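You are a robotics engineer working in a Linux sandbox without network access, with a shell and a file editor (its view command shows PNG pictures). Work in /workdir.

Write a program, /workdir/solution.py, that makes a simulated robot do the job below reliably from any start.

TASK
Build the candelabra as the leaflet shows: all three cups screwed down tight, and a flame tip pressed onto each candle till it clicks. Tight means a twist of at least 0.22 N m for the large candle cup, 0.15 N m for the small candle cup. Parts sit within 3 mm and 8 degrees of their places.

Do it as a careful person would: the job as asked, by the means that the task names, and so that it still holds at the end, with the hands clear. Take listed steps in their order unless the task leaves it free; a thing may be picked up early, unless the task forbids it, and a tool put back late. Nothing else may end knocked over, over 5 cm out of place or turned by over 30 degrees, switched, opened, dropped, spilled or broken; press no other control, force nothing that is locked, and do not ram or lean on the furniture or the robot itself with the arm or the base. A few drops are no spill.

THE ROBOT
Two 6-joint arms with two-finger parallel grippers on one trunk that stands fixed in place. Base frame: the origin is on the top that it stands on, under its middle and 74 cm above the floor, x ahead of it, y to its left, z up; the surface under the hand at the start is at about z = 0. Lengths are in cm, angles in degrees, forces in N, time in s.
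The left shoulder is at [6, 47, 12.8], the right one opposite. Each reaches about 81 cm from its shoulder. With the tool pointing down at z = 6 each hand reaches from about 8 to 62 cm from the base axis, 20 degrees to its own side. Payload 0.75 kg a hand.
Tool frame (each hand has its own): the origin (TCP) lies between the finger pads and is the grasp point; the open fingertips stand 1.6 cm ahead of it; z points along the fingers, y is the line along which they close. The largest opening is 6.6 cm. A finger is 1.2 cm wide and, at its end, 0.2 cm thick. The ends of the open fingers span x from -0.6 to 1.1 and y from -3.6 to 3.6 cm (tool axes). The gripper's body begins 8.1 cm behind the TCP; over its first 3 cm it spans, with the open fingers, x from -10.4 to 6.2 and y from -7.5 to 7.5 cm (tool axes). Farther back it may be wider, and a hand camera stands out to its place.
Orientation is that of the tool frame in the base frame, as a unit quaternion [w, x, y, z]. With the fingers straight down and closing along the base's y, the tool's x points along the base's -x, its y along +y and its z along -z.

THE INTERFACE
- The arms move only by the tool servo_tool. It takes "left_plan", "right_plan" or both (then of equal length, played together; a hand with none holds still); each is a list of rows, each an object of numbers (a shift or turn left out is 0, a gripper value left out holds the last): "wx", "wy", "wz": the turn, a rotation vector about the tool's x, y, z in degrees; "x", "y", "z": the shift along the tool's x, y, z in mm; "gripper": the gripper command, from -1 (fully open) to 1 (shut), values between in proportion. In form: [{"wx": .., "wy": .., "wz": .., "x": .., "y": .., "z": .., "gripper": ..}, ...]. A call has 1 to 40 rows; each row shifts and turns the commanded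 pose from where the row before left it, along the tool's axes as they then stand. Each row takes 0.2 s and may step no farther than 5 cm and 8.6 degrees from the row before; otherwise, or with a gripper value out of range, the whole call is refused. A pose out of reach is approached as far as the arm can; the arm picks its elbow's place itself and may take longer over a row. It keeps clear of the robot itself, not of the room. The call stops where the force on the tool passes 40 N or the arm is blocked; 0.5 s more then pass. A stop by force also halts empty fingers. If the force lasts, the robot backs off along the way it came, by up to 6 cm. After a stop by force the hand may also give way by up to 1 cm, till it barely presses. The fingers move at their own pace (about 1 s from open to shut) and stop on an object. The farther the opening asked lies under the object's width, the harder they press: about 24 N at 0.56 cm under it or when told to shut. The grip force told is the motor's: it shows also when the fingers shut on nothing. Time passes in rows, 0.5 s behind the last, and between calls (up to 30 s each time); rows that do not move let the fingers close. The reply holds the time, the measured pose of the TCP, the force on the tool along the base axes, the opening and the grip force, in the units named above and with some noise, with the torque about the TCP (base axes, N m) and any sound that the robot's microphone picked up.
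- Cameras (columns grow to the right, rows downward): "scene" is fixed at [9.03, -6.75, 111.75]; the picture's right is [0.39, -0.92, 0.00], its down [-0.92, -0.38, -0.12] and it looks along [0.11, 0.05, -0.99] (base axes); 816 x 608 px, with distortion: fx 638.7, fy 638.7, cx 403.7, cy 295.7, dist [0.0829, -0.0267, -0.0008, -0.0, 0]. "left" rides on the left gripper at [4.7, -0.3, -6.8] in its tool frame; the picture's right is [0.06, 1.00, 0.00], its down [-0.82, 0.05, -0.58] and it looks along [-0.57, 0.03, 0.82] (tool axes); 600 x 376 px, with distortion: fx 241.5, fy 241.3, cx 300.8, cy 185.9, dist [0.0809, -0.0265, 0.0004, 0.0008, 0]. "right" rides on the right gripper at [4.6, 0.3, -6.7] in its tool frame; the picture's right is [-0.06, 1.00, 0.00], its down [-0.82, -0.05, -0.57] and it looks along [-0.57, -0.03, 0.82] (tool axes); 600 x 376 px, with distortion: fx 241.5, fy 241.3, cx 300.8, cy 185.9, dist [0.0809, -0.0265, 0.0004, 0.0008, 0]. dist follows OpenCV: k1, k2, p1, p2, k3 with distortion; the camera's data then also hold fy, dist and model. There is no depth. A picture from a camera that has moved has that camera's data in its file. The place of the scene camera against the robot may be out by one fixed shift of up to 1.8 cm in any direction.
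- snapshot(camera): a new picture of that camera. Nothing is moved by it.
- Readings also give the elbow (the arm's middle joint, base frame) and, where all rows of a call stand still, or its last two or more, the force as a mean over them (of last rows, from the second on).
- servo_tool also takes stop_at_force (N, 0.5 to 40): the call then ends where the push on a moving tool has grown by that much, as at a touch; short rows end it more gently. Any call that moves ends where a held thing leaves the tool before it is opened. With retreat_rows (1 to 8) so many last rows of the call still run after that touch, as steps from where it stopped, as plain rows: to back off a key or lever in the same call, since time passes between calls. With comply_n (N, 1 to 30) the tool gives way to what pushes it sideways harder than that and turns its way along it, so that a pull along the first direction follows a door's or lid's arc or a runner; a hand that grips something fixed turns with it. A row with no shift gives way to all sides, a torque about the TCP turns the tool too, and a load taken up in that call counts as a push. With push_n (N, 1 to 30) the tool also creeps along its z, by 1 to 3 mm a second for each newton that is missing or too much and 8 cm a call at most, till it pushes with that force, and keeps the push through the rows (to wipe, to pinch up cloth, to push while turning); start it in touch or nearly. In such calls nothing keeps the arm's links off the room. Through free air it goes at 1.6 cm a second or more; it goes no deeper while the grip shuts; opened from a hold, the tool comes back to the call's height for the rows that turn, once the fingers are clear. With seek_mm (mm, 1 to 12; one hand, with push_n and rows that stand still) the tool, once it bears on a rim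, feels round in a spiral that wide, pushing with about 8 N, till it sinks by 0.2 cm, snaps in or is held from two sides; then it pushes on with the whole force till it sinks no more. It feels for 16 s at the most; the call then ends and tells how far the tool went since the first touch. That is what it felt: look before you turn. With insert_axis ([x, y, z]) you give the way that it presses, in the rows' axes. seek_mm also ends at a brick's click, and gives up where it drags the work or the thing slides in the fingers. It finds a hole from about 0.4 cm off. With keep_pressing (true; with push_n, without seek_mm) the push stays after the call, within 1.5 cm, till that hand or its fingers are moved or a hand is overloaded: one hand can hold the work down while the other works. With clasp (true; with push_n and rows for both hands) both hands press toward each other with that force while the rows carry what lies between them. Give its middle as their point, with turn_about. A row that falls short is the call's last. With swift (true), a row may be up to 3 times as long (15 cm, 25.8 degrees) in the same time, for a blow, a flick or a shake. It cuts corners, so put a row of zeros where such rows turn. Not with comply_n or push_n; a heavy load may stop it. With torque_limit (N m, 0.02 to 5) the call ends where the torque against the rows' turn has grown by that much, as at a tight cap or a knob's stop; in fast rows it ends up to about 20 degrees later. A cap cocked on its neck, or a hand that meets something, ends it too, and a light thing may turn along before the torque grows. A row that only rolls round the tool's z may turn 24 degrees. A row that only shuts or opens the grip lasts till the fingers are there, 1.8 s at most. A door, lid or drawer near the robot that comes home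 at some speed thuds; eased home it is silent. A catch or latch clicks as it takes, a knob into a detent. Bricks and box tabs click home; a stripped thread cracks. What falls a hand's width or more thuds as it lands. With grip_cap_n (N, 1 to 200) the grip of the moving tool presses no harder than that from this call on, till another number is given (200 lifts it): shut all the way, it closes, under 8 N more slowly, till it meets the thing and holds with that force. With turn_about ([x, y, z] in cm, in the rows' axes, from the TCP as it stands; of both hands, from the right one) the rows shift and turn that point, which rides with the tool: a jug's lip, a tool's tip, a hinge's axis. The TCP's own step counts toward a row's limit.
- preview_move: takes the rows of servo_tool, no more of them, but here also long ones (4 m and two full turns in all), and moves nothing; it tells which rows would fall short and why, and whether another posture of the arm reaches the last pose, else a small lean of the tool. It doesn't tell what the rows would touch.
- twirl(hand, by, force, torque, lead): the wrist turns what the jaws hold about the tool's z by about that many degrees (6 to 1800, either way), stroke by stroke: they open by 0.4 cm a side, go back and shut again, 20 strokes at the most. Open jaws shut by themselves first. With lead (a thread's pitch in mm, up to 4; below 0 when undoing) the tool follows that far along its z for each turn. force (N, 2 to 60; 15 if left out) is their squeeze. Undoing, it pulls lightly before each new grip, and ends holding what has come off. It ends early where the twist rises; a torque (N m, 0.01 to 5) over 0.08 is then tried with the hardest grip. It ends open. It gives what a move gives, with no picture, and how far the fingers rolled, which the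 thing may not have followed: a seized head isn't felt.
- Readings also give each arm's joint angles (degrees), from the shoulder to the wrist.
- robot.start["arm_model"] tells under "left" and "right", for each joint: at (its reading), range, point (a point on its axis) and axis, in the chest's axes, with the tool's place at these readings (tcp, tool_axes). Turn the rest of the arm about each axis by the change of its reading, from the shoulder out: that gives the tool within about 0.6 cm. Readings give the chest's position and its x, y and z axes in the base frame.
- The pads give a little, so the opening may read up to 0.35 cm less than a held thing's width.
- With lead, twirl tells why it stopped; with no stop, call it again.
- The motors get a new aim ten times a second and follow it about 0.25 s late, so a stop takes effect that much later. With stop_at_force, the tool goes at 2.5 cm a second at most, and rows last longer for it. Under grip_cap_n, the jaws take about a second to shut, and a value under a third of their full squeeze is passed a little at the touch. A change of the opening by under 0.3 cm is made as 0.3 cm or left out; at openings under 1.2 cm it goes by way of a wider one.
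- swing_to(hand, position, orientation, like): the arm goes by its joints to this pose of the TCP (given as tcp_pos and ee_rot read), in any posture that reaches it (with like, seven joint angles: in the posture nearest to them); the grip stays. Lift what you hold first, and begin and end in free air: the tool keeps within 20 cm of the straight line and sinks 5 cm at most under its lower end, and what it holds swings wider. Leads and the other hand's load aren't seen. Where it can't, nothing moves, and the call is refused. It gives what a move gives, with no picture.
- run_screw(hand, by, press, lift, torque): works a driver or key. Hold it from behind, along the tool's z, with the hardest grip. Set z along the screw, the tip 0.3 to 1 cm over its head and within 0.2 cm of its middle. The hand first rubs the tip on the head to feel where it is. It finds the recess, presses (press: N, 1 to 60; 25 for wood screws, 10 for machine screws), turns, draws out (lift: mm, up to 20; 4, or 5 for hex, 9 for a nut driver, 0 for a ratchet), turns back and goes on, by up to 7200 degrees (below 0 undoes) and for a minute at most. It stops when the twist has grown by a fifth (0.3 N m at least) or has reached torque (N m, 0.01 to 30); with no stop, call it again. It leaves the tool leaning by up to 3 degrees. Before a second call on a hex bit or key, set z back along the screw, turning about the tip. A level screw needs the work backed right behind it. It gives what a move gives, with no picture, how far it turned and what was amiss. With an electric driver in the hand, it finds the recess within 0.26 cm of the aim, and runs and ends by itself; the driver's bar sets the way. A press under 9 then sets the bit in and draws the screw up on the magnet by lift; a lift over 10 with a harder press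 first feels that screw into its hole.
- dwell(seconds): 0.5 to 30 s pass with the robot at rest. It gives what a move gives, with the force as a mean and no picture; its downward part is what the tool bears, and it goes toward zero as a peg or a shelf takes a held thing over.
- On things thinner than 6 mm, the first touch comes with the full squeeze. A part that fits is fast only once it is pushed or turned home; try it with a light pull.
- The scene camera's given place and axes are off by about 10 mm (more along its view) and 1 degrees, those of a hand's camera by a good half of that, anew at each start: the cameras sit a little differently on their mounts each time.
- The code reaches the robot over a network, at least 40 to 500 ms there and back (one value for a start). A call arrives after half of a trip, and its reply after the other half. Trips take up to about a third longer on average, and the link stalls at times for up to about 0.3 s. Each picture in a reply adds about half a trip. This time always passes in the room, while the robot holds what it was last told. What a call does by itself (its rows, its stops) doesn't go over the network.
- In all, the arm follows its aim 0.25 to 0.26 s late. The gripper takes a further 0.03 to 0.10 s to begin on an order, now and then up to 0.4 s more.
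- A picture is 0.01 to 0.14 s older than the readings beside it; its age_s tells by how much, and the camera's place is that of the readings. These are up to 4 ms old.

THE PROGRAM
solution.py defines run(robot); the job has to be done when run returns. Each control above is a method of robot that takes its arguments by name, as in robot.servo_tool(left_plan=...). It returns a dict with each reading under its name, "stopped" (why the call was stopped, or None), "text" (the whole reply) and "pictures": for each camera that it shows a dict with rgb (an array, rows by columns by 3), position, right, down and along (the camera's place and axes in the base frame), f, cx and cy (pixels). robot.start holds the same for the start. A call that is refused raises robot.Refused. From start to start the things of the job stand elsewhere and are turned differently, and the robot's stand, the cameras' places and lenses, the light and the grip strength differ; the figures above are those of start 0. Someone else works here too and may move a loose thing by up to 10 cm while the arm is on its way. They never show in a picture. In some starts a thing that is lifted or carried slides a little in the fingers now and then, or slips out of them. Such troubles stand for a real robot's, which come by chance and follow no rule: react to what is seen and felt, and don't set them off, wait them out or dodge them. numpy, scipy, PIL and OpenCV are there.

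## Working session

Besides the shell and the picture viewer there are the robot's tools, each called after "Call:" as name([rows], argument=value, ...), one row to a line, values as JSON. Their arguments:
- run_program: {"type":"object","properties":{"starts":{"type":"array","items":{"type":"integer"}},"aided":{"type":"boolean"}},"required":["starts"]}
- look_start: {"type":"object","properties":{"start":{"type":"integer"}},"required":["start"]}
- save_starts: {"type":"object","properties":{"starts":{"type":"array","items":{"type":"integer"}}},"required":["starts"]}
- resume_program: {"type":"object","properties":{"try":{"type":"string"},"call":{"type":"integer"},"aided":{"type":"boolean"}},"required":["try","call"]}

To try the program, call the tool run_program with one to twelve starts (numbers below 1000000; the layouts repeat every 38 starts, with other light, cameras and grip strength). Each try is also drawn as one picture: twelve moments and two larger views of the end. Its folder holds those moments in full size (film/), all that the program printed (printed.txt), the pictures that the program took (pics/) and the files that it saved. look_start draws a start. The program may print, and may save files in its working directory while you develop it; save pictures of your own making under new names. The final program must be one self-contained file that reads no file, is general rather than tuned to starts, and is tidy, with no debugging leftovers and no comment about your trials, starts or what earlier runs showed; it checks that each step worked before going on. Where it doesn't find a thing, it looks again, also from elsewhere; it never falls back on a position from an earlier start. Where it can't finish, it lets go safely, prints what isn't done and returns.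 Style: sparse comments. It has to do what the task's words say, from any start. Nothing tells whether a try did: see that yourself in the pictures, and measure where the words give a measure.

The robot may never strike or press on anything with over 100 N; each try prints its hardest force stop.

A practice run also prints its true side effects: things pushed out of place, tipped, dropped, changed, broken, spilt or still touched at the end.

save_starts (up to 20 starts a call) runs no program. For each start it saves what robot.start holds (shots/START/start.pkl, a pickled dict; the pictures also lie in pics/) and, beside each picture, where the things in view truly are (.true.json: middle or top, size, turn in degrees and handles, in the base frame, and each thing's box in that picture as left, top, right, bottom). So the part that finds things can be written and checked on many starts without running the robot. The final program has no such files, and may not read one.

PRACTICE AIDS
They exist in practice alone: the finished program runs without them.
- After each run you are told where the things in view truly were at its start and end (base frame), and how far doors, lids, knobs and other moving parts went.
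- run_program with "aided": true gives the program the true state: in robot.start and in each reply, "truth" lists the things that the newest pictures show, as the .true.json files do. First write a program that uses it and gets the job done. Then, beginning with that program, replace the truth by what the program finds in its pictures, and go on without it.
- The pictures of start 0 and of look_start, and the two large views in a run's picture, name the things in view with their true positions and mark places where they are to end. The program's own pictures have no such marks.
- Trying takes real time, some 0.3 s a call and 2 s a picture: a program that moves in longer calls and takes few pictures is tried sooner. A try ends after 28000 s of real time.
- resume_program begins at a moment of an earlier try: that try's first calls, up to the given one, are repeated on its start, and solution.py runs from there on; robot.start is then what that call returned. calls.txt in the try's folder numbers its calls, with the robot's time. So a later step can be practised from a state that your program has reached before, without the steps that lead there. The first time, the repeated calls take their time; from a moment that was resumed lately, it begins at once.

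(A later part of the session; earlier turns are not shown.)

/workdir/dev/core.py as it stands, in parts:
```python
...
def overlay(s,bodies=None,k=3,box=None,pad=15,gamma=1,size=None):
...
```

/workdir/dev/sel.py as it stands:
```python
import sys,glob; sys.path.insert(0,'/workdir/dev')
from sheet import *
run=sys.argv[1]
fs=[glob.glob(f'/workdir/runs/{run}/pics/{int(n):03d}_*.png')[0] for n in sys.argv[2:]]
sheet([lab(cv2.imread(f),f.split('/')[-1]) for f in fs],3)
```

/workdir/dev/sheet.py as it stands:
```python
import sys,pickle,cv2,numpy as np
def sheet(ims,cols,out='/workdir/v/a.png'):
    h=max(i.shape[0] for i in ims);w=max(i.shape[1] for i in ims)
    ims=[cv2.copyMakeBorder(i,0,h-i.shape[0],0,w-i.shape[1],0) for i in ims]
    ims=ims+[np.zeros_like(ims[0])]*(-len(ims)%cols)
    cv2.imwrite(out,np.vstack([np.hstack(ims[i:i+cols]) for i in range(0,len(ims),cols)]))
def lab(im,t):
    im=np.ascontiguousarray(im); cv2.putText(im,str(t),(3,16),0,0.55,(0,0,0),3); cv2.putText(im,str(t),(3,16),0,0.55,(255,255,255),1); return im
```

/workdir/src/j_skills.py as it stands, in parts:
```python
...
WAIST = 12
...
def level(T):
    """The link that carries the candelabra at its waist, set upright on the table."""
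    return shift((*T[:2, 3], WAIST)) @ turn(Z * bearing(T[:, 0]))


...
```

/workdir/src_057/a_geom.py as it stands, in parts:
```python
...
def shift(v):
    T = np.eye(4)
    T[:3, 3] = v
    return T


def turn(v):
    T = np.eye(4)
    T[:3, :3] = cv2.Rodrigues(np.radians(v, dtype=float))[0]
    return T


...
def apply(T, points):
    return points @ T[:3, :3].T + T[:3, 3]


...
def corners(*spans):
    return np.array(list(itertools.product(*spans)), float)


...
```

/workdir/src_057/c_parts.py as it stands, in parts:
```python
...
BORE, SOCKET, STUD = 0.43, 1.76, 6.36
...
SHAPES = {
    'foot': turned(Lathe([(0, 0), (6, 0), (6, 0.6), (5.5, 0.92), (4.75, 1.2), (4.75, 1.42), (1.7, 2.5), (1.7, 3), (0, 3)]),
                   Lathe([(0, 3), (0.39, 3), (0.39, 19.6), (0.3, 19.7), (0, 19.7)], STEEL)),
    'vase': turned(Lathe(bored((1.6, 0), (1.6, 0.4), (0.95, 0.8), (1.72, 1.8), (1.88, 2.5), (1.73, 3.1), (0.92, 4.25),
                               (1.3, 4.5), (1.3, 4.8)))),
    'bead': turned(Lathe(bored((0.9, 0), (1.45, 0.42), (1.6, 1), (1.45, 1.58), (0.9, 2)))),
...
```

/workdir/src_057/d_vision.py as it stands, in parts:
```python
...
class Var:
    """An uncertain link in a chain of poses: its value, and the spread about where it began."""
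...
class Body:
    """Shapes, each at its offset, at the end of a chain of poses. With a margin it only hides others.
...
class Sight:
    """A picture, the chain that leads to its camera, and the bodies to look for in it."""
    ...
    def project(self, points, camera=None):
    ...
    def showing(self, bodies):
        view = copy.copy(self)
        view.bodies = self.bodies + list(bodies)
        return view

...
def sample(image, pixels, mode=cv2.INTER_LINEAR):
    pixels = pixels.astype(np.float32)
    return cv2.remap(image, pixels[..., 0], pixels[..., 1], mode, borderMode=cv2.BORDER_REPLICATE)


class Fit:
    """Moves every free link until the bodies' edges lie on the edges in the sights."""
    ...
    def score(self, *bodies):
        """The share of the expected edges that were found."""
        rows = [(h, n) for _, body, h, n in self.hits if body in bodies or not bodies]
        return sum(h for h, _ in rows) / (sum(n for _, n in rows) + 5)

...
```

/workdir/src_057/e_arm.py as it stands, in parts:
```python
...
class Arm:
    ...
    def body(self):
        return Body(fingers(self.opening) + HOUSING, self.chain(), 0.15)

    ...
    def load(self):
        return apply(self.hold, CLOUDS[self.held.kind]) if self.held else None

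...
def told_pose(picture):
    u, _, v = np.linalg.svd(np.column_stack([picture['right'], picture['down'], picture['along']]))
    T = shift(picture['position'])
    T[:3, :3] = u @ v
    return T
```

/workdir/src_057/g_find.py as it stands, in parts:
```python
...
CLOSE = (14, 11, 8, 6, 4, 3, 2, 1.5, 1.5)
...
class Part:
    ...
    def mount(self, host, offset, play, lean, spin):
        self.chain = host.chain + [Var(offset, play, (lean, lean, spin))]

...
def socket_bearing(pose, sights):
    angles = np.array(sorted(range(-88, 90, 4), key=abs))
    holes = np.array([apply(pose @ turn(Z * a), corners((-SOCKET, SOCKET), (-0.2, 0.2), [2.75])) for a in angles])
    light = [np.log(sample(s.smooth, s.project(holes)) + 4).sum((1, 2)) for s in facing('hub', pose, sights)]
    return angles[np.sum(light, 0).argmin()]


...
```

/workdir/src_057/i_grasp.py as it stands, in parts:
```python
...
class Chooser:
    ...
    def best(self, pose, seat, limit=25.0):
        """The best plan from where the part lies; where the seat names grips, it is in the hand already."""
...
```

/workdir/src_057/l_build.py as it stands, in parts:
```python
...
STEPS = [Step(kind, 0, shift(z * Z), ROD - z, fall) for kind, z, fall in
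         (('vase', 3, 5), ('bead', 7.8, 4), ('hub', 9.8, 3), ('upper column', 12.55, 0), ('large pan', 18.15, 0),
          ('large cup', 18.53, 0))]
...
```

```bash
cd /workdir && cat src/c_parts.py; sed -n 1,75p src/g_find.py; cat dev/core.py
```

```text
# ---------------------------------------------------------------- the parts
# Each stands upright on its origin. A candle arm's origin is the end of its peg, and it reaches along x.

BORE, SOCKET, STUD = 0.43, 1.76, 6.36


def bored(*profile):
    return [(BORE, 0), *profile, (BORE, profile[-1][1])]


def turned(*lathes):
    return [(lathe, np.eye(4)) for lathe in lathes]


def pan(radius, bore):
    return turned(Lathe([(bore, 0), (1.05, 0), (radius, 0.43), (radius, 1.05), (radius - 0.16, 1.04),
                         (radius - 0.26, 0.56), (1.05, 0.34), (bore, 0.34)]))


def cup(radius, bore):
    return turned(Lathe([(bore, 0), (0.79, 0), (0.79, 0.68), (radius, 1.2), (radius, 3.05), (radius + 0.15, 3.32),
                         (radius + 0.15, 3.4), (1.13, 3.4), (1.13, 1.62), (0, 1.62), (0, 1), (bore, 1)]))


SHAPES = {
    'foot': turned(Lathe([(0, 0), (6, 0), (6, 0.6), (5.5, 0.92), (4.75, 1.2), (4.75, 1.42), (1.7, 2.5), (1.7, 3), (0, 3)]),
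                   Lathe([(0, 3), (0.39, 3), (0.39, 19.6), (0.3, 19.7), (0, 19.7)], STEEL)),
    'vase': turned(Lathe(bored((1.6, 0), (1.6, 0.4), (0.95, 0.8), (1.72, 1.8), (1.88, 2.5), (1.73, 3.1), (0.92, 4.25),
                               (1.3, 4.5), (1.3, 4.8)))),
    'bead': turned(Lathe(bored((0.9, 0), (1.45, 0.42), (1.6, 1), (1.45, 1.58), (0.9, 2)))),
    'hub': turned(Lathe(bored((2.5, 0), (2.7, 0.2), (2.7, 2.55), (2.5, 2.75))))
    + [(Hull(corners((-0.41, 0.41), (-0.41, 0.41), (2.74, 2.755)), DARK), shift(X * x)) for x in (SOCKET, -SOCKET)],
    'upper column': turned(Lathe(bored((1.1, 0), (1.1, 0.4), (0.75, 0.8), (1.04, 2), (1.05, 3.6), (0.76, 5),
                                       (1.1, 5.3), (1.1, 5.6)))),
    'large pan': pan(2.9, 0.44),
    'arm': turned(Hull(corners((-0.4, 0.4), (-0.4, 0.4), (0, 2.95))),
                  Tube([(0, 0, 2.95), (0.17, 0, 3.5), (0.53, 0, 3.8), (1.32, 0, 4.05), (3.42, 0, 2.99), (4.69, 0, 2.91),
                        (5.89, 0, 3.27), (STUD, 0, 3.9)], 0.38))
    + [(Lathe([(0, 3.79), (0.46, 3.79), (0.9, 4.2), (0.9, 5.18), (0, 5.18)]), shift(X * STUD)),
       (Lathe([(0, 5.18), (0.29, 5.18), (0.29, 6.63), (0, 6.63)], STEEL), shift(X * STUD))],
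    'small pan': pan(2.3, 0.35),
    'large cup': cup(1.65, 0.4),
    'small cup': cup(1.35, 0.3),
    'candle': turned(Lathe([(0, 0), (1, 0), (1, 6.15), (0, 6.15)], IVORY),
                     Lathe([(0, 6.15), (0.29, 6.15), (0.29, 6.72), (0, 6.72)], DARK)),
    'flame': turned(Lathe([(0, 0), (0.7, 0), (0.7, 1), (0.76, 1.42), (0.47, 2.25), (0.12, 3), (0, 3)])),
}


CLOUDS = {kind: np.vstack([apply(T, shape.cloud) for shape, T in shapes]) for kind, shapes in SHAPES.items()}

# The gripper in tool axes. A finger's y counts from the side of the opening.
FINGER_END = [(0.85, 0, 1.6), (-0.2, 0, 1.6)] + [(x, y, -2.5) for x in (1.68, -1.63) for y in (0.39, 1.75)]
FINGER_ROOT = FINGER_END[2:] + [(x, y, z) for x, z in ((2.9, -4), (2.9, -6.5), (-2.6, -5), (-2.4, -7))
                                for y in (0.45, 2.6)]
FINGERS = [[(Hull(np.array(points) * [1, side, 1], DARK), side) for side in (1, -1)]
           for points in (FINGER_END, FINGER_ROOT)]
BOXES = np.array([[(-2.4, 2.4), (-7.5, 7.5), (-9.4, -6.9)], [(-10.4, -2), (-2.4, 2.4), (-13.6, -8.3)],
                  [(2, 6.3), (-1.2, 1.2), (-9.5, -6)], [(-3.2, 3.2), (-3.5, 3.5), (-23, -9)]])
HOUSING = turned(*(Hull(corners(*box), DARK) for box in BOXES))
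FOREARM = np.array([[(-3.5, 3.5), (-4, 4), (-4, 32)]])
WIDEST = 6.6


def fingers(opening, pieces=FINGERS):
    return [(hull, shift(Y * side * opening / 2)) for piece in pieces for hull, side in piece]
# ---------------------------------------------------------------- finding the parts

CLOSE = (14, 11, 8, 6, 4, 3, 2, 1.5, 1.5)
RACK = 2.1
# A candle arm lies on one of its sides, or stands propped on its peg and its bend.
LYING = [turn(-4 * Y) @ turn(90 * X), turn(-4 * Y) @ turn(-90 * X), turn(28.5 * Y)]
RACKED = {'large pan': 2.03, 'small pan': 2.03, 'flame': 2.2}
COMPASS = ring(1, 0, np.pi / 8)[:, :2]
# Per kind: points that show dark, and plain ones to compare them with.
MARKS = {'hub': (corners((-SOCKET, SOCKET), [0], [2.8]), corners([0], (-SOCKET, SOCKET), [2.8])),
         'candle': (corners([0], [0], [6.55]), ring(0.7, 5.9, 0.6))}
CENTRES = {kind: (cloud.min(0) + cloud.max(0)) / 2 for kind, cloud in CLOUDS.items()}
SKINS = {kind: thinned(np.vstack([apply(T, shape.cloud) for shape, T in shapes if shape.tone == BRASS]), 0.6)
         for kind, shapes in SHAPES.items() if kind not in ('foot', 'candle')}


class Part:
    def __init__(self, kind, pose):
        self.kind, self.style, self.fast = kind, kind, False
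        self.lay(pose, False)

    def lay(self, pose, steady=True):
        """The part lies loose. If it is known how it rests, it can only shift and spin."""
        middle = CENTRES[self.kind]
        low = apply(pose, CLOUDS[self.kind])[:, 2].min()
        upright = abs(pose[2, 2]) > 0.9999 and self.kind != 'arm'
        rise, lean = (0.03 if low < 0.01 or self.kind in RACKED else 0.15, 0.2) if upright else (0.06, 1) if steady else (0.4, 20)
        spin = 20 * (self.kind == 'hub' or not upright)
        self.chain = [Var(shift(apply(pose, middle)), (1.5, 1.5, rise), (lean, lean, spin)), placed(pose, 0), shift(-middle)]

    def mount(self, host, offset, play, lean, spin):
        self.chain = host.chain + [Var(offset, play, (lean, lean, spin))]

    def ground(self):
        """Sets a part that is nearly on the table, or on its rack, right down on it."""
        pose, (attitudes, slack) = self.pose, (LYING, 12) if self.kind == 'arm' else ([np.eye(4), turn(180 * X)], 4.5)
        for frame in (shift(CENTRES[self.kind]) @ inv(T) for T in attitudes):
            if between((pose @ frame)[:3, 2], Z) < slack:
                pose = aligned(pose @ frame, Z) @ inv(frame)
        low = apply(pose, CLOUDS[self.kind])[:, 2].min()
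        floor = 0 if low < 0.6 else RACKED.get(self.kind, low) if abs(low - RACK) < 0.5 else low
        self.lay(shift((floor - low) * Z) @ pose, False)

    @property
    def pose(self):
        return resolve(self.chain)[0]

    @property
    def centre(self):
        return apply(self.pose, CENTRES[self.kind])

    def cloud(self):
        return apply(self.pose, CLOUDS[self.kind])

    def body(self, margin=None):
        return Body(SHAPES[self.kind], self.chain, margin)


class Spot:
    """A patch of a picture that may be a part."""

    def __init__(self, sight, pixels, height, clipped):
        self.sight, self.pixels, self.clipped = sight, pixels, clipped
        self.middle = (pixels.min(0) + pixels.max(0)) / 2
        self.place = sight.on_plane(self.middle, height)
        ray = self.place - sight.pose[:3, 3]
        self.far, self.steep = norm(ray), -unit(ray)[2]
        self.scale = ray @ sight.pose[:3, 2] / sight.focal[0]
        self.area = len(pixels) * self.scale ** 3 * sight.focal[0] / self.far
        self.worth = self.steep / self.far * (0.3 if clipped else 1) * min(self.area, 6) ** 0.5

    def usable(self):
        return self.steep > 0.45 and self.far < 55 and -6 < self.place[0] < 70 and -66 < self.place[1] < 56


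import glob,os,sys
os.environ.setdefault('OPENBLAS_NUM_THREADS','1')
for _f in sorted(glob.glob('/workdir/src/[a-z]_*.py')):
    exec(compile(open(_f).read(),_f,'exec'),globals())
import pickle,time
from sheet import sheet,lab
np.set_printoptions(precision=2,suppress=True,linewidth=220)
def campose(pic):
    u,_,vt=np.linalg.svd(np.column_stack([pic['right'],pic['down'],pic['along']])); T=shift(pic['position']); T[:3,:3]=u@vt; return T
def readpose(st,h):
    q=st[h+'_ee_rot']; T=shift(st[h+'_tcp_pos']); T[:3,:3]=Rotation.from_quat([q[1],q[2],q[3],q[0]]).as_matrix(); return T
COL=[(255,0,0),(0,255,0),(255,0,255),(255,255,0),(0,0,255),(255,255,255)]*9
def overlay(s,bodies=None,k=3,box=None,pad=15,gamma=1,size=None):
    bodies=[b for b in s.bodies if b.margin is None] if bodies is None else bodies
    U=[s.project(apply(b.pose,s.outline(b,None if b in s.bodies else s.bodies)[:,:3])) for b in bodies]; A=np.vstack(U+[np.zeros((0,2))]); w,h=s.size
    if box is None and not len(A): box=(0,0,w,h)
    x0,y0,x1,y1=box or (int(max(0,A[:,0].min()-pad)),int(max(0,A[:,1].min()-pad)),int(min(w,A[:,0].max()+pad)),int(min(h,A[:,1].max()+pad)))
    if size: k=size/max(x1-x0,y1-y0)
    im=cv2.resize((255*(s.rgb[y0:y1,x0:x1,::-1]/255.)**gamma).astype(np.uint8),None,fx=k,fy=k,interpolation=cv2.INTER_CUBIC)
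    for u,c in zip(U,COL):
        for x,y in ((u-[x0,y0]+.5)*k-.5): cv2.circle(im,(int(round(x)),int(round(y))),1 if k>2.2 else 0,c,-1)
    return im
KIND={'candelabra foot':'foot','vase column':'vase','column bead':'bead','arm hub':'hub','upper column':'upper column','large drip pan':'large pan','small drip pan':'small pan','battery candle':'candle','large candle cup':'large cup','small candle cup':'small cup','flame tip':'flame','candle arm':'arm'}

class Packer(pickle.Pickler):
    def persistent_id(self,o):
        if isinstance(o,Arm): return ('arm',o.name,None if o.table is None else tuple(o.table))
        if isinstance(o,list):
            for k,v in SHAPES.items():
                if v is o: return ('shape',k)
        if isinstance(o,np.ndarray) and o.ndim==3 and o.shape[0]>300:
            return ('img',cv2.imencode('.png',o)[1].tobytes()) if o.dtype==np.uint8 else ('none',)
class Unpacker(pickle.Unpickler):
    def persistent_load(self,p):
        if p[0]=='arm': return type('A',(),dict(name=p[1],table=np.array(p[2])))
        if p[0]=='shape': return SHAPES[p[1]]
        if p[0]=='img': return cv2.imdecode(np.frombuffer(p[1],np.uint8),1)
def views(pattern):
    out=[]
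    for f in sorted(glob.glob('/workdir/runs/'+pattern)):
        V=Unpacker(open(f,'rb')).load()
        for v in V: v.smooth=cv2.GaussianBlur(v.rgb.astype(np.float32),(0,0),.6); v.file=f
        out.append(V)
    return out
```

```bash
cd /workdir && cat > dev/t13.py <<'EOF'
import sys,json; sys.path.insert(0,'/workdir/dev')
from core import *
def picture(run,n):
    f=glob.glob(f'/workdir/runs/{run}/pics/{n:03d}_*.png')[0]; p=json.load(open(f[:-4]+'.json')); p['rgb']=cv2.imread(f)[...,::-1].copy(); return p
def stack(xy,yaw,count=7):
    foot=Part('foot',np.eye(4)); foot.chain=[Var(level(shift((*xy,0))@turn(Z*yaw)),(.4,.4,.15),(.5,.5,2)),shift(-WAIST*Z)]; work=[foot]
    for s in STEPS[:count-1]:
        p=Part(s.kind,np.eye(4)); p.mount(work[s.host],s.place,.03,.4,0); work.append(p)
    return work
def posed(run,n,work):
    p=picture(run,n); best=(0,None)
    cam=Var(told_pose(p),1,3); s=Sight(p,[cam]); bodies=[Body(SHAPES[q.kind],[q.pose]) for q in work]
    for a in (-4,-2,0,2,4):
        for b in (-4,-2,0,2,4):
            cam.T=cam.prior=told_pose(p)@turn(np.array([a,b,0.]))
            sc=Fit([s.showing(bodies)],CLOSE).score()
            if sc>best[0]: best=(sc,cam.T)
    s.chain=[best[1]]; return s,best[0]
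if __name__=='__main__':
    work=stack((23,-7.5),10); ims=[]
    for n in (508,715,717,745):
        w=work[:5] if n==508 else work
        s,sc=posed('057_start314',n,w)
        pose=work[3].pose
        angles=np.arange(-88,90,8)
        holes=np.array([apply(pose@turn(Z*a),corners((-SOCKET,SOCKET),(-.2,.2),[2.75])) for a in angles])
        L=np.log(sample(s.smooth,s.project(holes))+4).sum((1,2))
        print(n,round(sc,2),socket_bearing(pose,[s]),dict(zip(angles.tolist(),L.round(0).astype(int).tolist())))
        ims.append(overlay(s,[q.body() for q in w],size=700,pad=5))
    sheet(ims,2)
EOF
python3 dev/t13.py
```

```text
508 0.65 16 {-88: 46, -80: 46, -72: 46, -64: 47, -56: 48, -48: 50, -40: 51, -32: 52, -24: 53, -16: 53, -8: 54, 0: 47, 8: 40, 16: 29, 24: 37, 32: 42, 40: 52, 48: 52, 56: 52, 64: 51, 72: 49, 80: 48, 88: 47}
715 0.49 -40 {-88: 62, -80: 61, -72: 58, -64: 54, -56: 47, -48: 45, -40: 42, -32: 42, -24: 43, -16: 49, -8: 54, 0: 56, 8: 51, 16: 45, 24: 46, 32: 52, 40: 59, 48: 62, 56: 62, 64: 62, 72: 62, 80: 62, 88: 62}
717 0.55 20 {-88: 59, -80: 57, -72: 54, -64: 52, -56: 48, -48: 45, -40: 44, -32: 45, -24: 46, -16: 50, -8: 53, 0: 57, 8: 48, 16: 41, 24: 36, 32: 44, 40: 57, 48: 61, 56: 61, 64: 61, 72: 61, 80: 61, 88: 60}
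745 0.54 16 {-88: 56, -80: 56, -72: 56, -64: 57, -56: 56, -48: 57, -40: 57, -32: 57, -24: 57, -16: 57, -8: 56, 0: 47, 8: 43, 16: 35, 24: 41, 32: 45, 40: 46, 48: 45, 56: 46, 64: 48, 72: 50, 80: 53, 88: 55}
```

View /workdir/v/a.png

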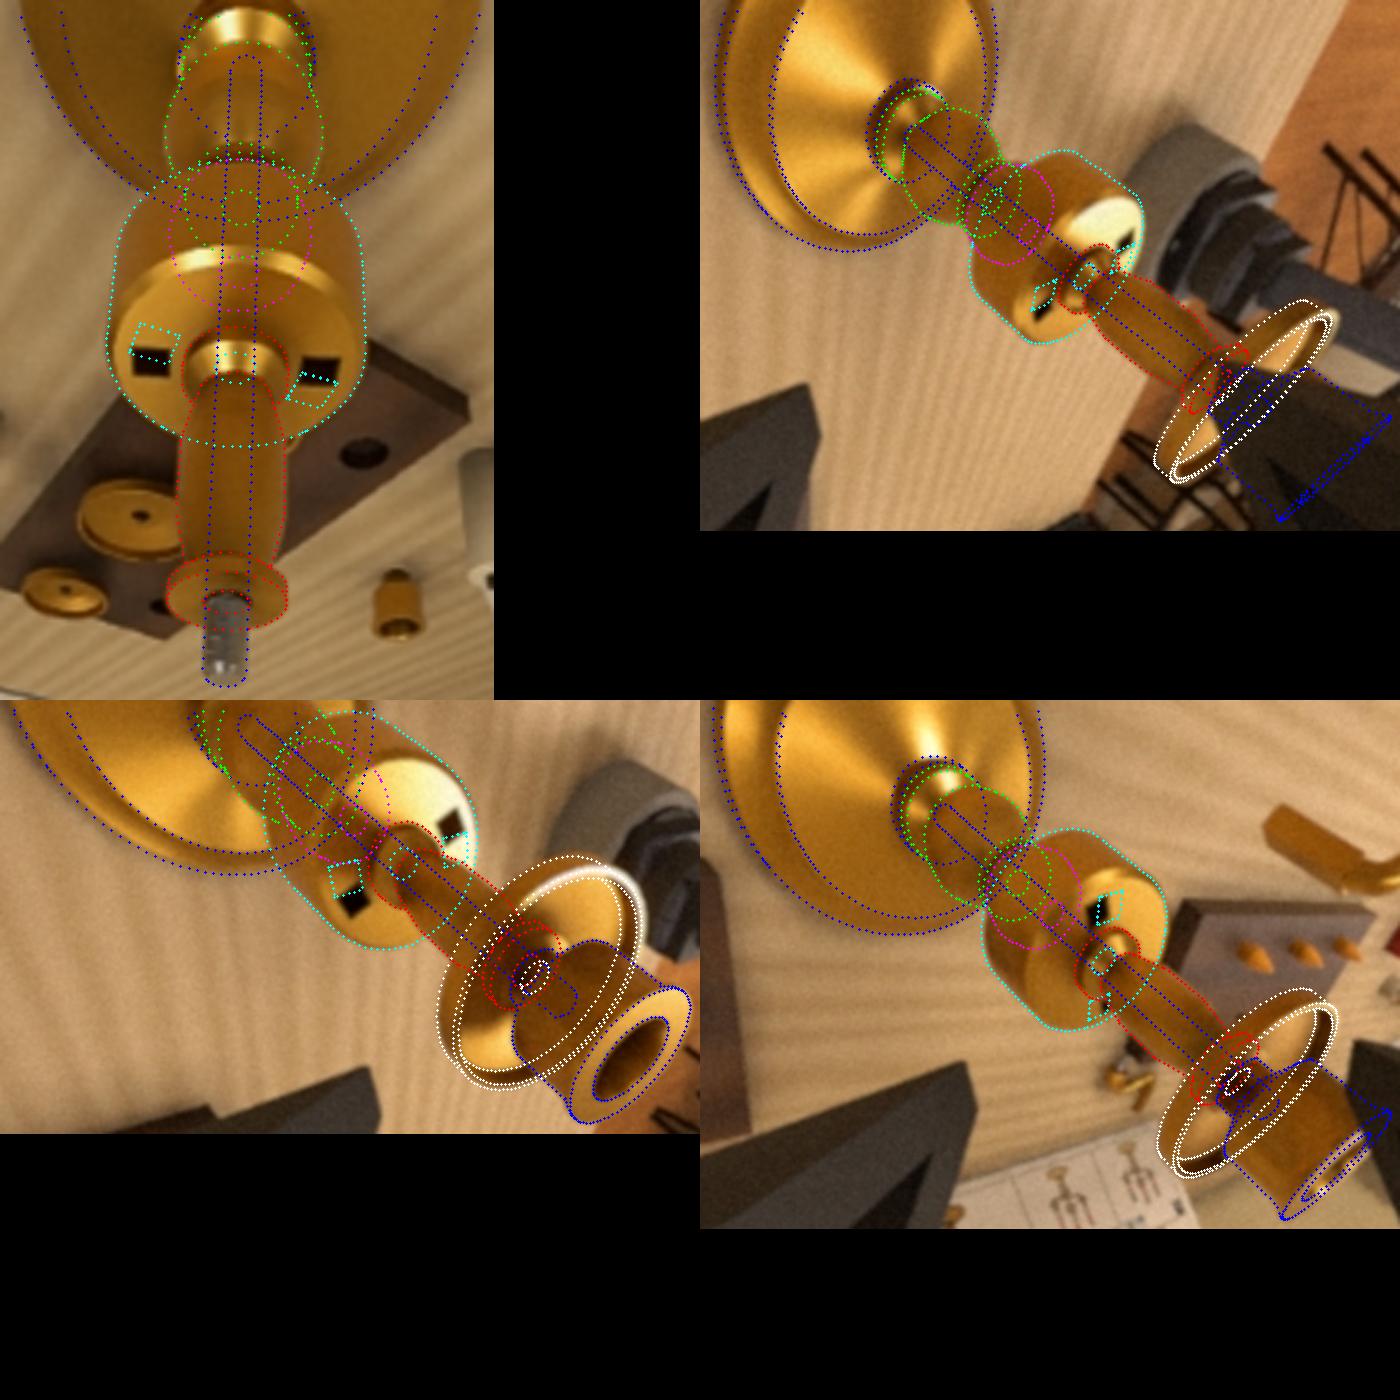

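```bash
cd /workdir && python3 dev/sel.py 057_start311 902 906 920 924 925 932 933 941 942 947 948 966 969 998 1009; cp v/a.png v/b.png; awk '$1>=880 && $1<=935' runs/057_start311/calls.txt | tr '\n' ';' | sed 's/ s servo_tool//g'; python3 - <<'EOF'
import glob,os
for n in (306,):
    fs=sorted(glob.glob(f'runs/057_start{n}/pics/*.png'),key=lambda f:int(os.path.basename(f).split('_')[0]))
    print(n,len(fs),' '.join(os.path.basename(f).replace('_left.png','l').replace('_right.png','r') for f in fs))
EOF
```

```text
880 1231.8;881 1232.7;882 1233.6;883 1234.5;884 1234.7 s snapshot;885 1235.0 s snapshot;886 1237.3;887 1238.2;888 1239.1;889 1240.0;890 1240.1 s snapshot;891 1240.4 s snapshot;892 1242.2;893 1243.3;894 1246.0;895 1247.0;896 1248.0;897 1250.9;898 1251.8;899 1252.6;900 1253.7;901 1255.0;902 1256.6;903 1257.9;904 1259.2;905 1263.3;906 1264.8;907 1268.1;908 1268.3 s snapshot;909 1271.5;910 1273.7;911 1273.9 s snapshot;912 1280.2;913 1283.7;914 1283.9 s snapshot;915 1286.1;916 1286.3 s snapshot;917 1289.1;918 1289.2 s snapshot;919 1293.5;920 1293.7 s snapshot;921 1300.0;922 1300.2 s snapshot;923 1301.6;924 1303.1;925 1303.3 s snapshot;926 1305.0;927 1306.1;928 1307.2;929 1308.1;930 1308.9;931 1309.8;932 1310.7;933 1312.5;934 1313.4;935 1314.5;306 221 000_scene.png 000l 000r 006l 009l 012l 014l 017l 019l 022l 024l 027l 029l 032l 037r 039r 042r 044r 047r 049r 052r 054r 057r 059r 062r 067r 071r 087r 091r 106r 109r 114r 130r 132r 146r 151r 155r 171r 174r 178r 181r 235r 238l 243l 258l 261l 264l 266l 300l 304l 307l 322l 325l 328l 331l 388l 392l 396r 400r 414r 418r 420r 423r 458r 461r 465r 479r 482r 485r 489r 514r 519l 523l 537l 541l 555l 560r 564r 578r 590r 593r 596r 671r 674r 678l 682l 696l 700l 714l 718r 722r 736r 743r 744l 748r 749l 760r 761l 764r 765l 768r 769l 786r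 789l 793l 807l 811l 812r 818l 819r 830l 831r 839l 840r 853l 856r 859r 874r 885r 887r 890r 919r 922r 925r 939r 949r 952r 955r 989r 991r 993r 995r 997r 999r 1003r 1018r 1028r 1031r 1034r 1105r 1108r 1111r 1115r 1122r 1124r 1126r 1129r 1133r 1148r 1158r 1161r 1164r 1225r 1228r 1230r 1234r 1249r 1252r 1255r 1258r 1284r 1287r 1291r 1305r 1308r 1311r 1315r 1319r 1333r 1337r 1339r 1341r 1343r 1346r 1349r 1351r 1353r 1355r 1357r 1359r 1361r 1363r 1365r 1367r 1369r 1372r 1375r 1379r 1393r 1396r 1399r 1403r 1428r 1431r 1435r 1450r 1454r 1457r 1460r 1484r 1489l 1493l 1507l 1520l 1522l 1525l 1550l 1553l 1557l 1571l 1582l 1587l 1590l 1618l 1621l 1625l 1639l 1649l 1653l 1655l 1680l
```

View /workdir/v/b.png

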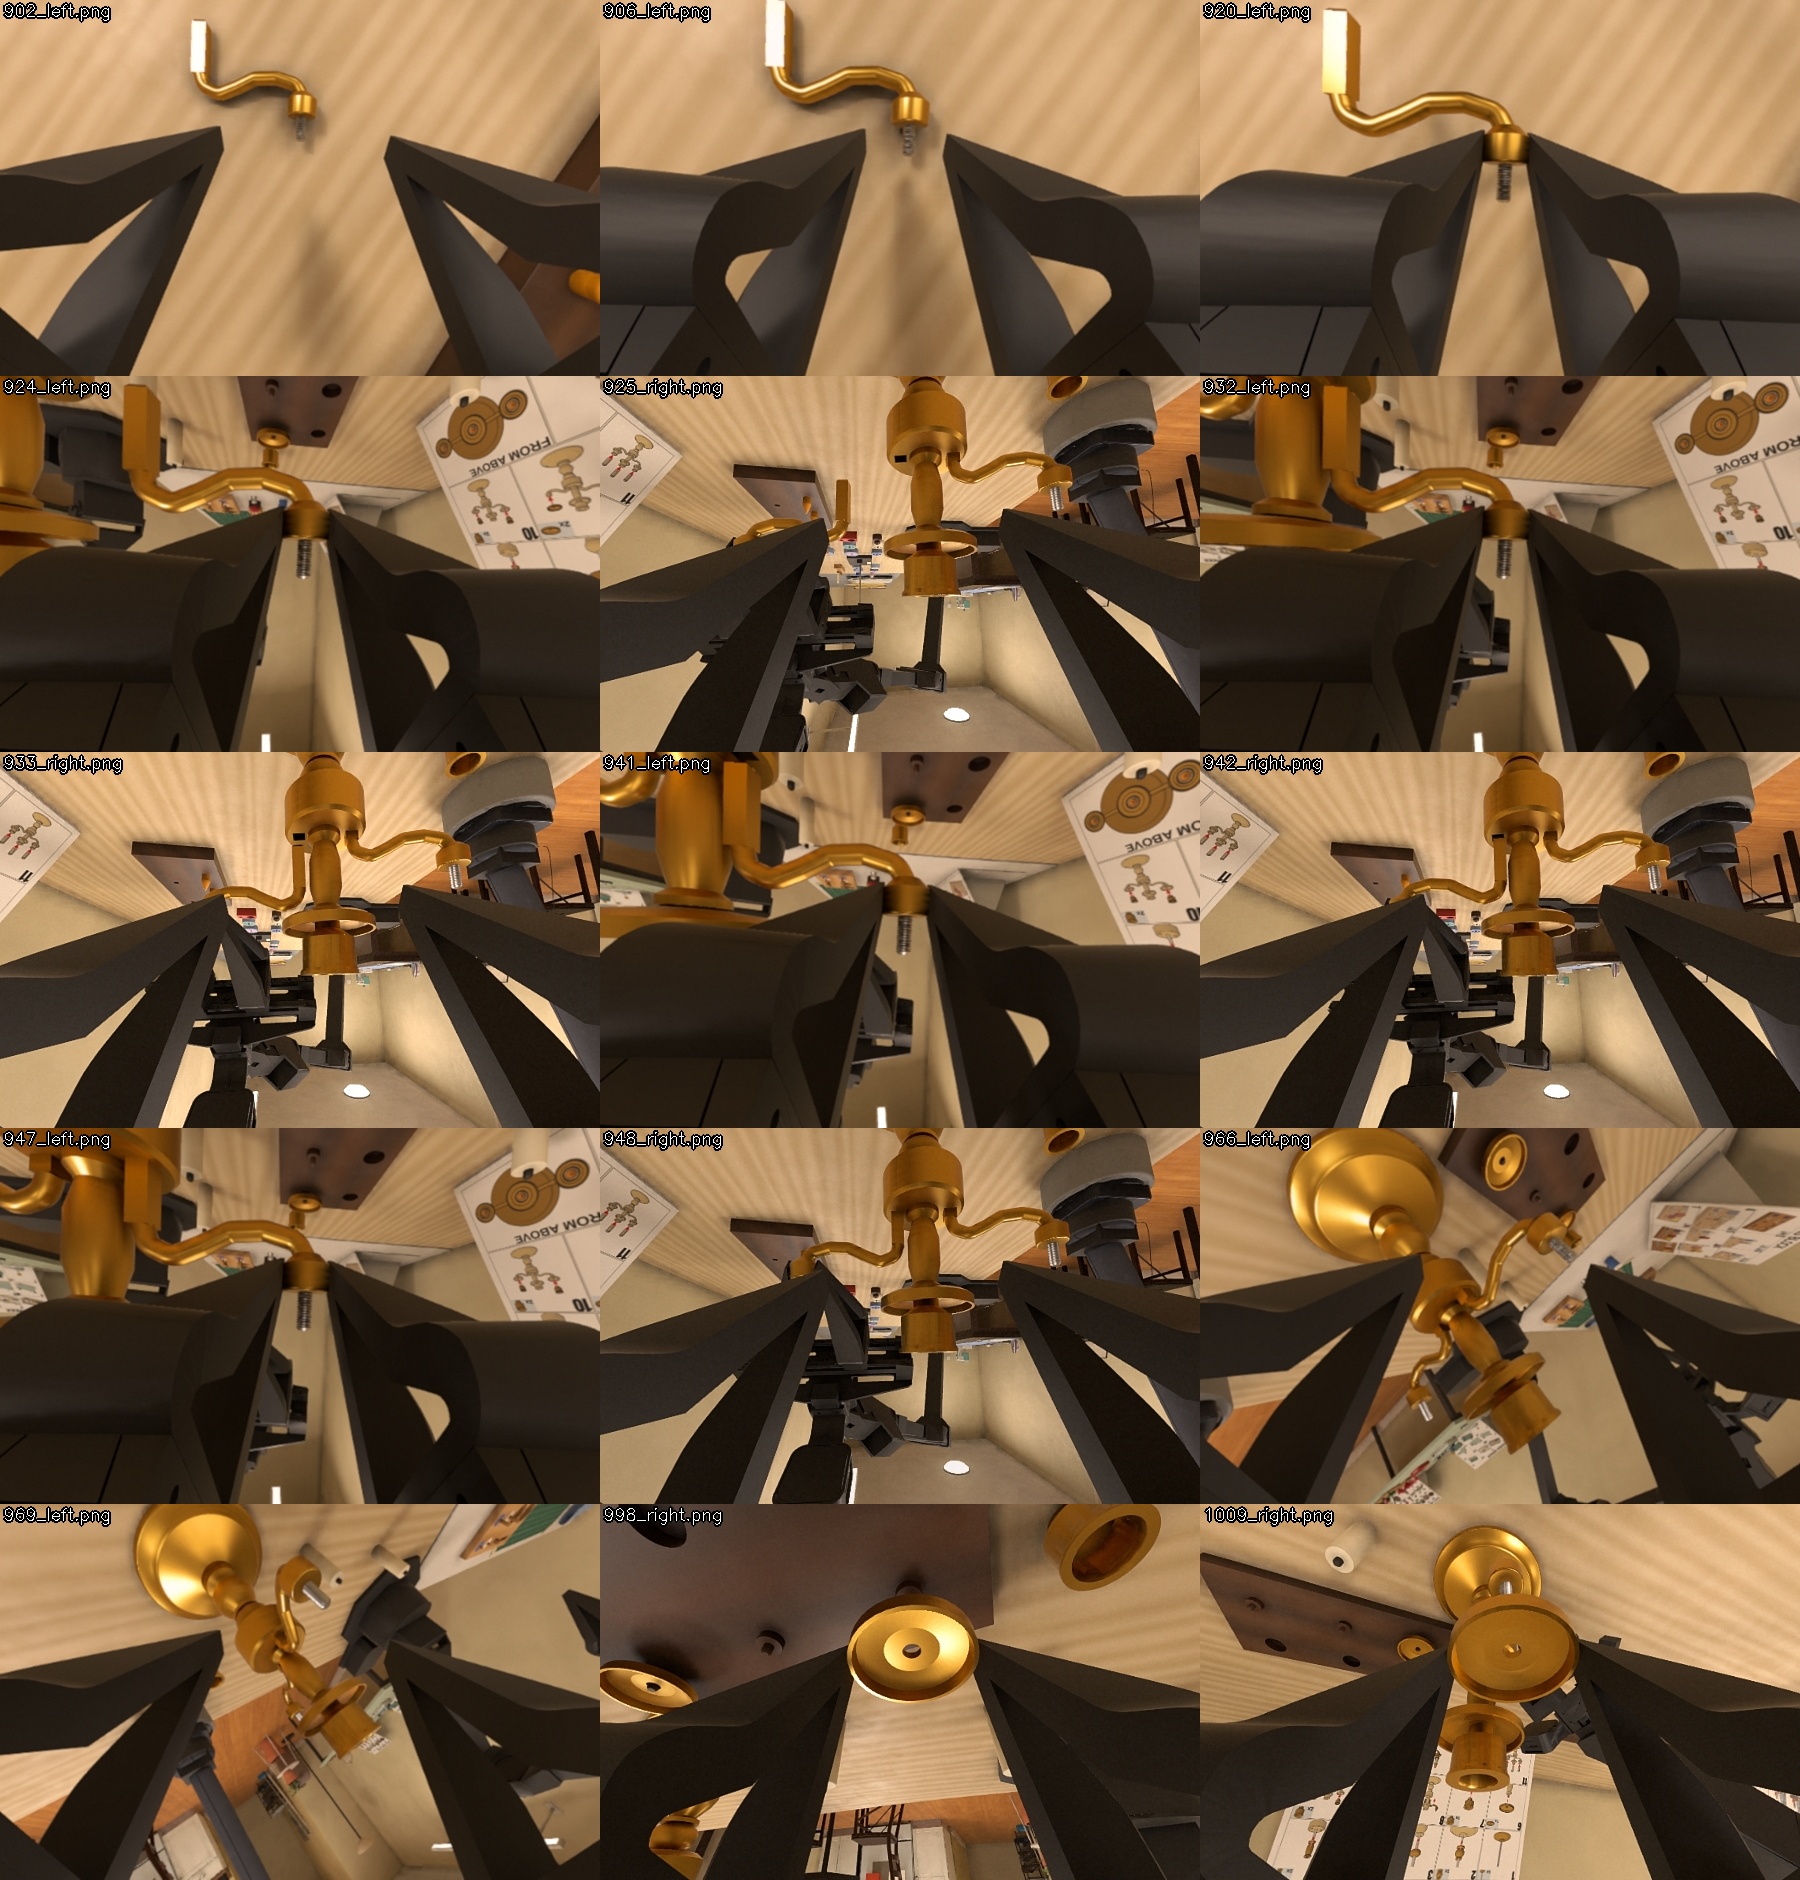

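```bash
cd /workdir && python3 dev/sel.py 057_start311 111 115 131 133 148 152 156 171 176 181 194 199 206 210 225; cp v/a.png v/b.png; awk '$1>=160 && $1<=200' runs/057_start311/calls.txt | tr '\n' ';' | sed 's/ s servo_tool//g'; python3 dev/sel.py 057_start306 952 955 989 991 999 1305 1308 1311 1315 1319 1333 1337 1372 1375 1379
```

```text
160 254.3;161 255.4;162 256.5;163 257.7;164 258.8;165 260.1;166 260.3 s snapshot;167 264.7;168 266.0;169 271.9;170 272.1 s snapshot;171 276.4;172 276.6 s snapshot;173 279.8;174 280.0 s snapshot;175 285.9;176 286.0 s snapshot;177 287.6;178 289.1;179 290.6;180 290.8 s snapshot;181 292.2;182 293.3;183 294.4;184 295.2;185 296.1;186 297.0;187 297.9;188 299.2;189 300.1;190 301.2;191 302.6;192 304.1;193 305.6;194 305.8 s snapshot;195 307.8;196 308.0 s snapshot;197 309.6;198 310.9;199 312.0;200 313.0;
```

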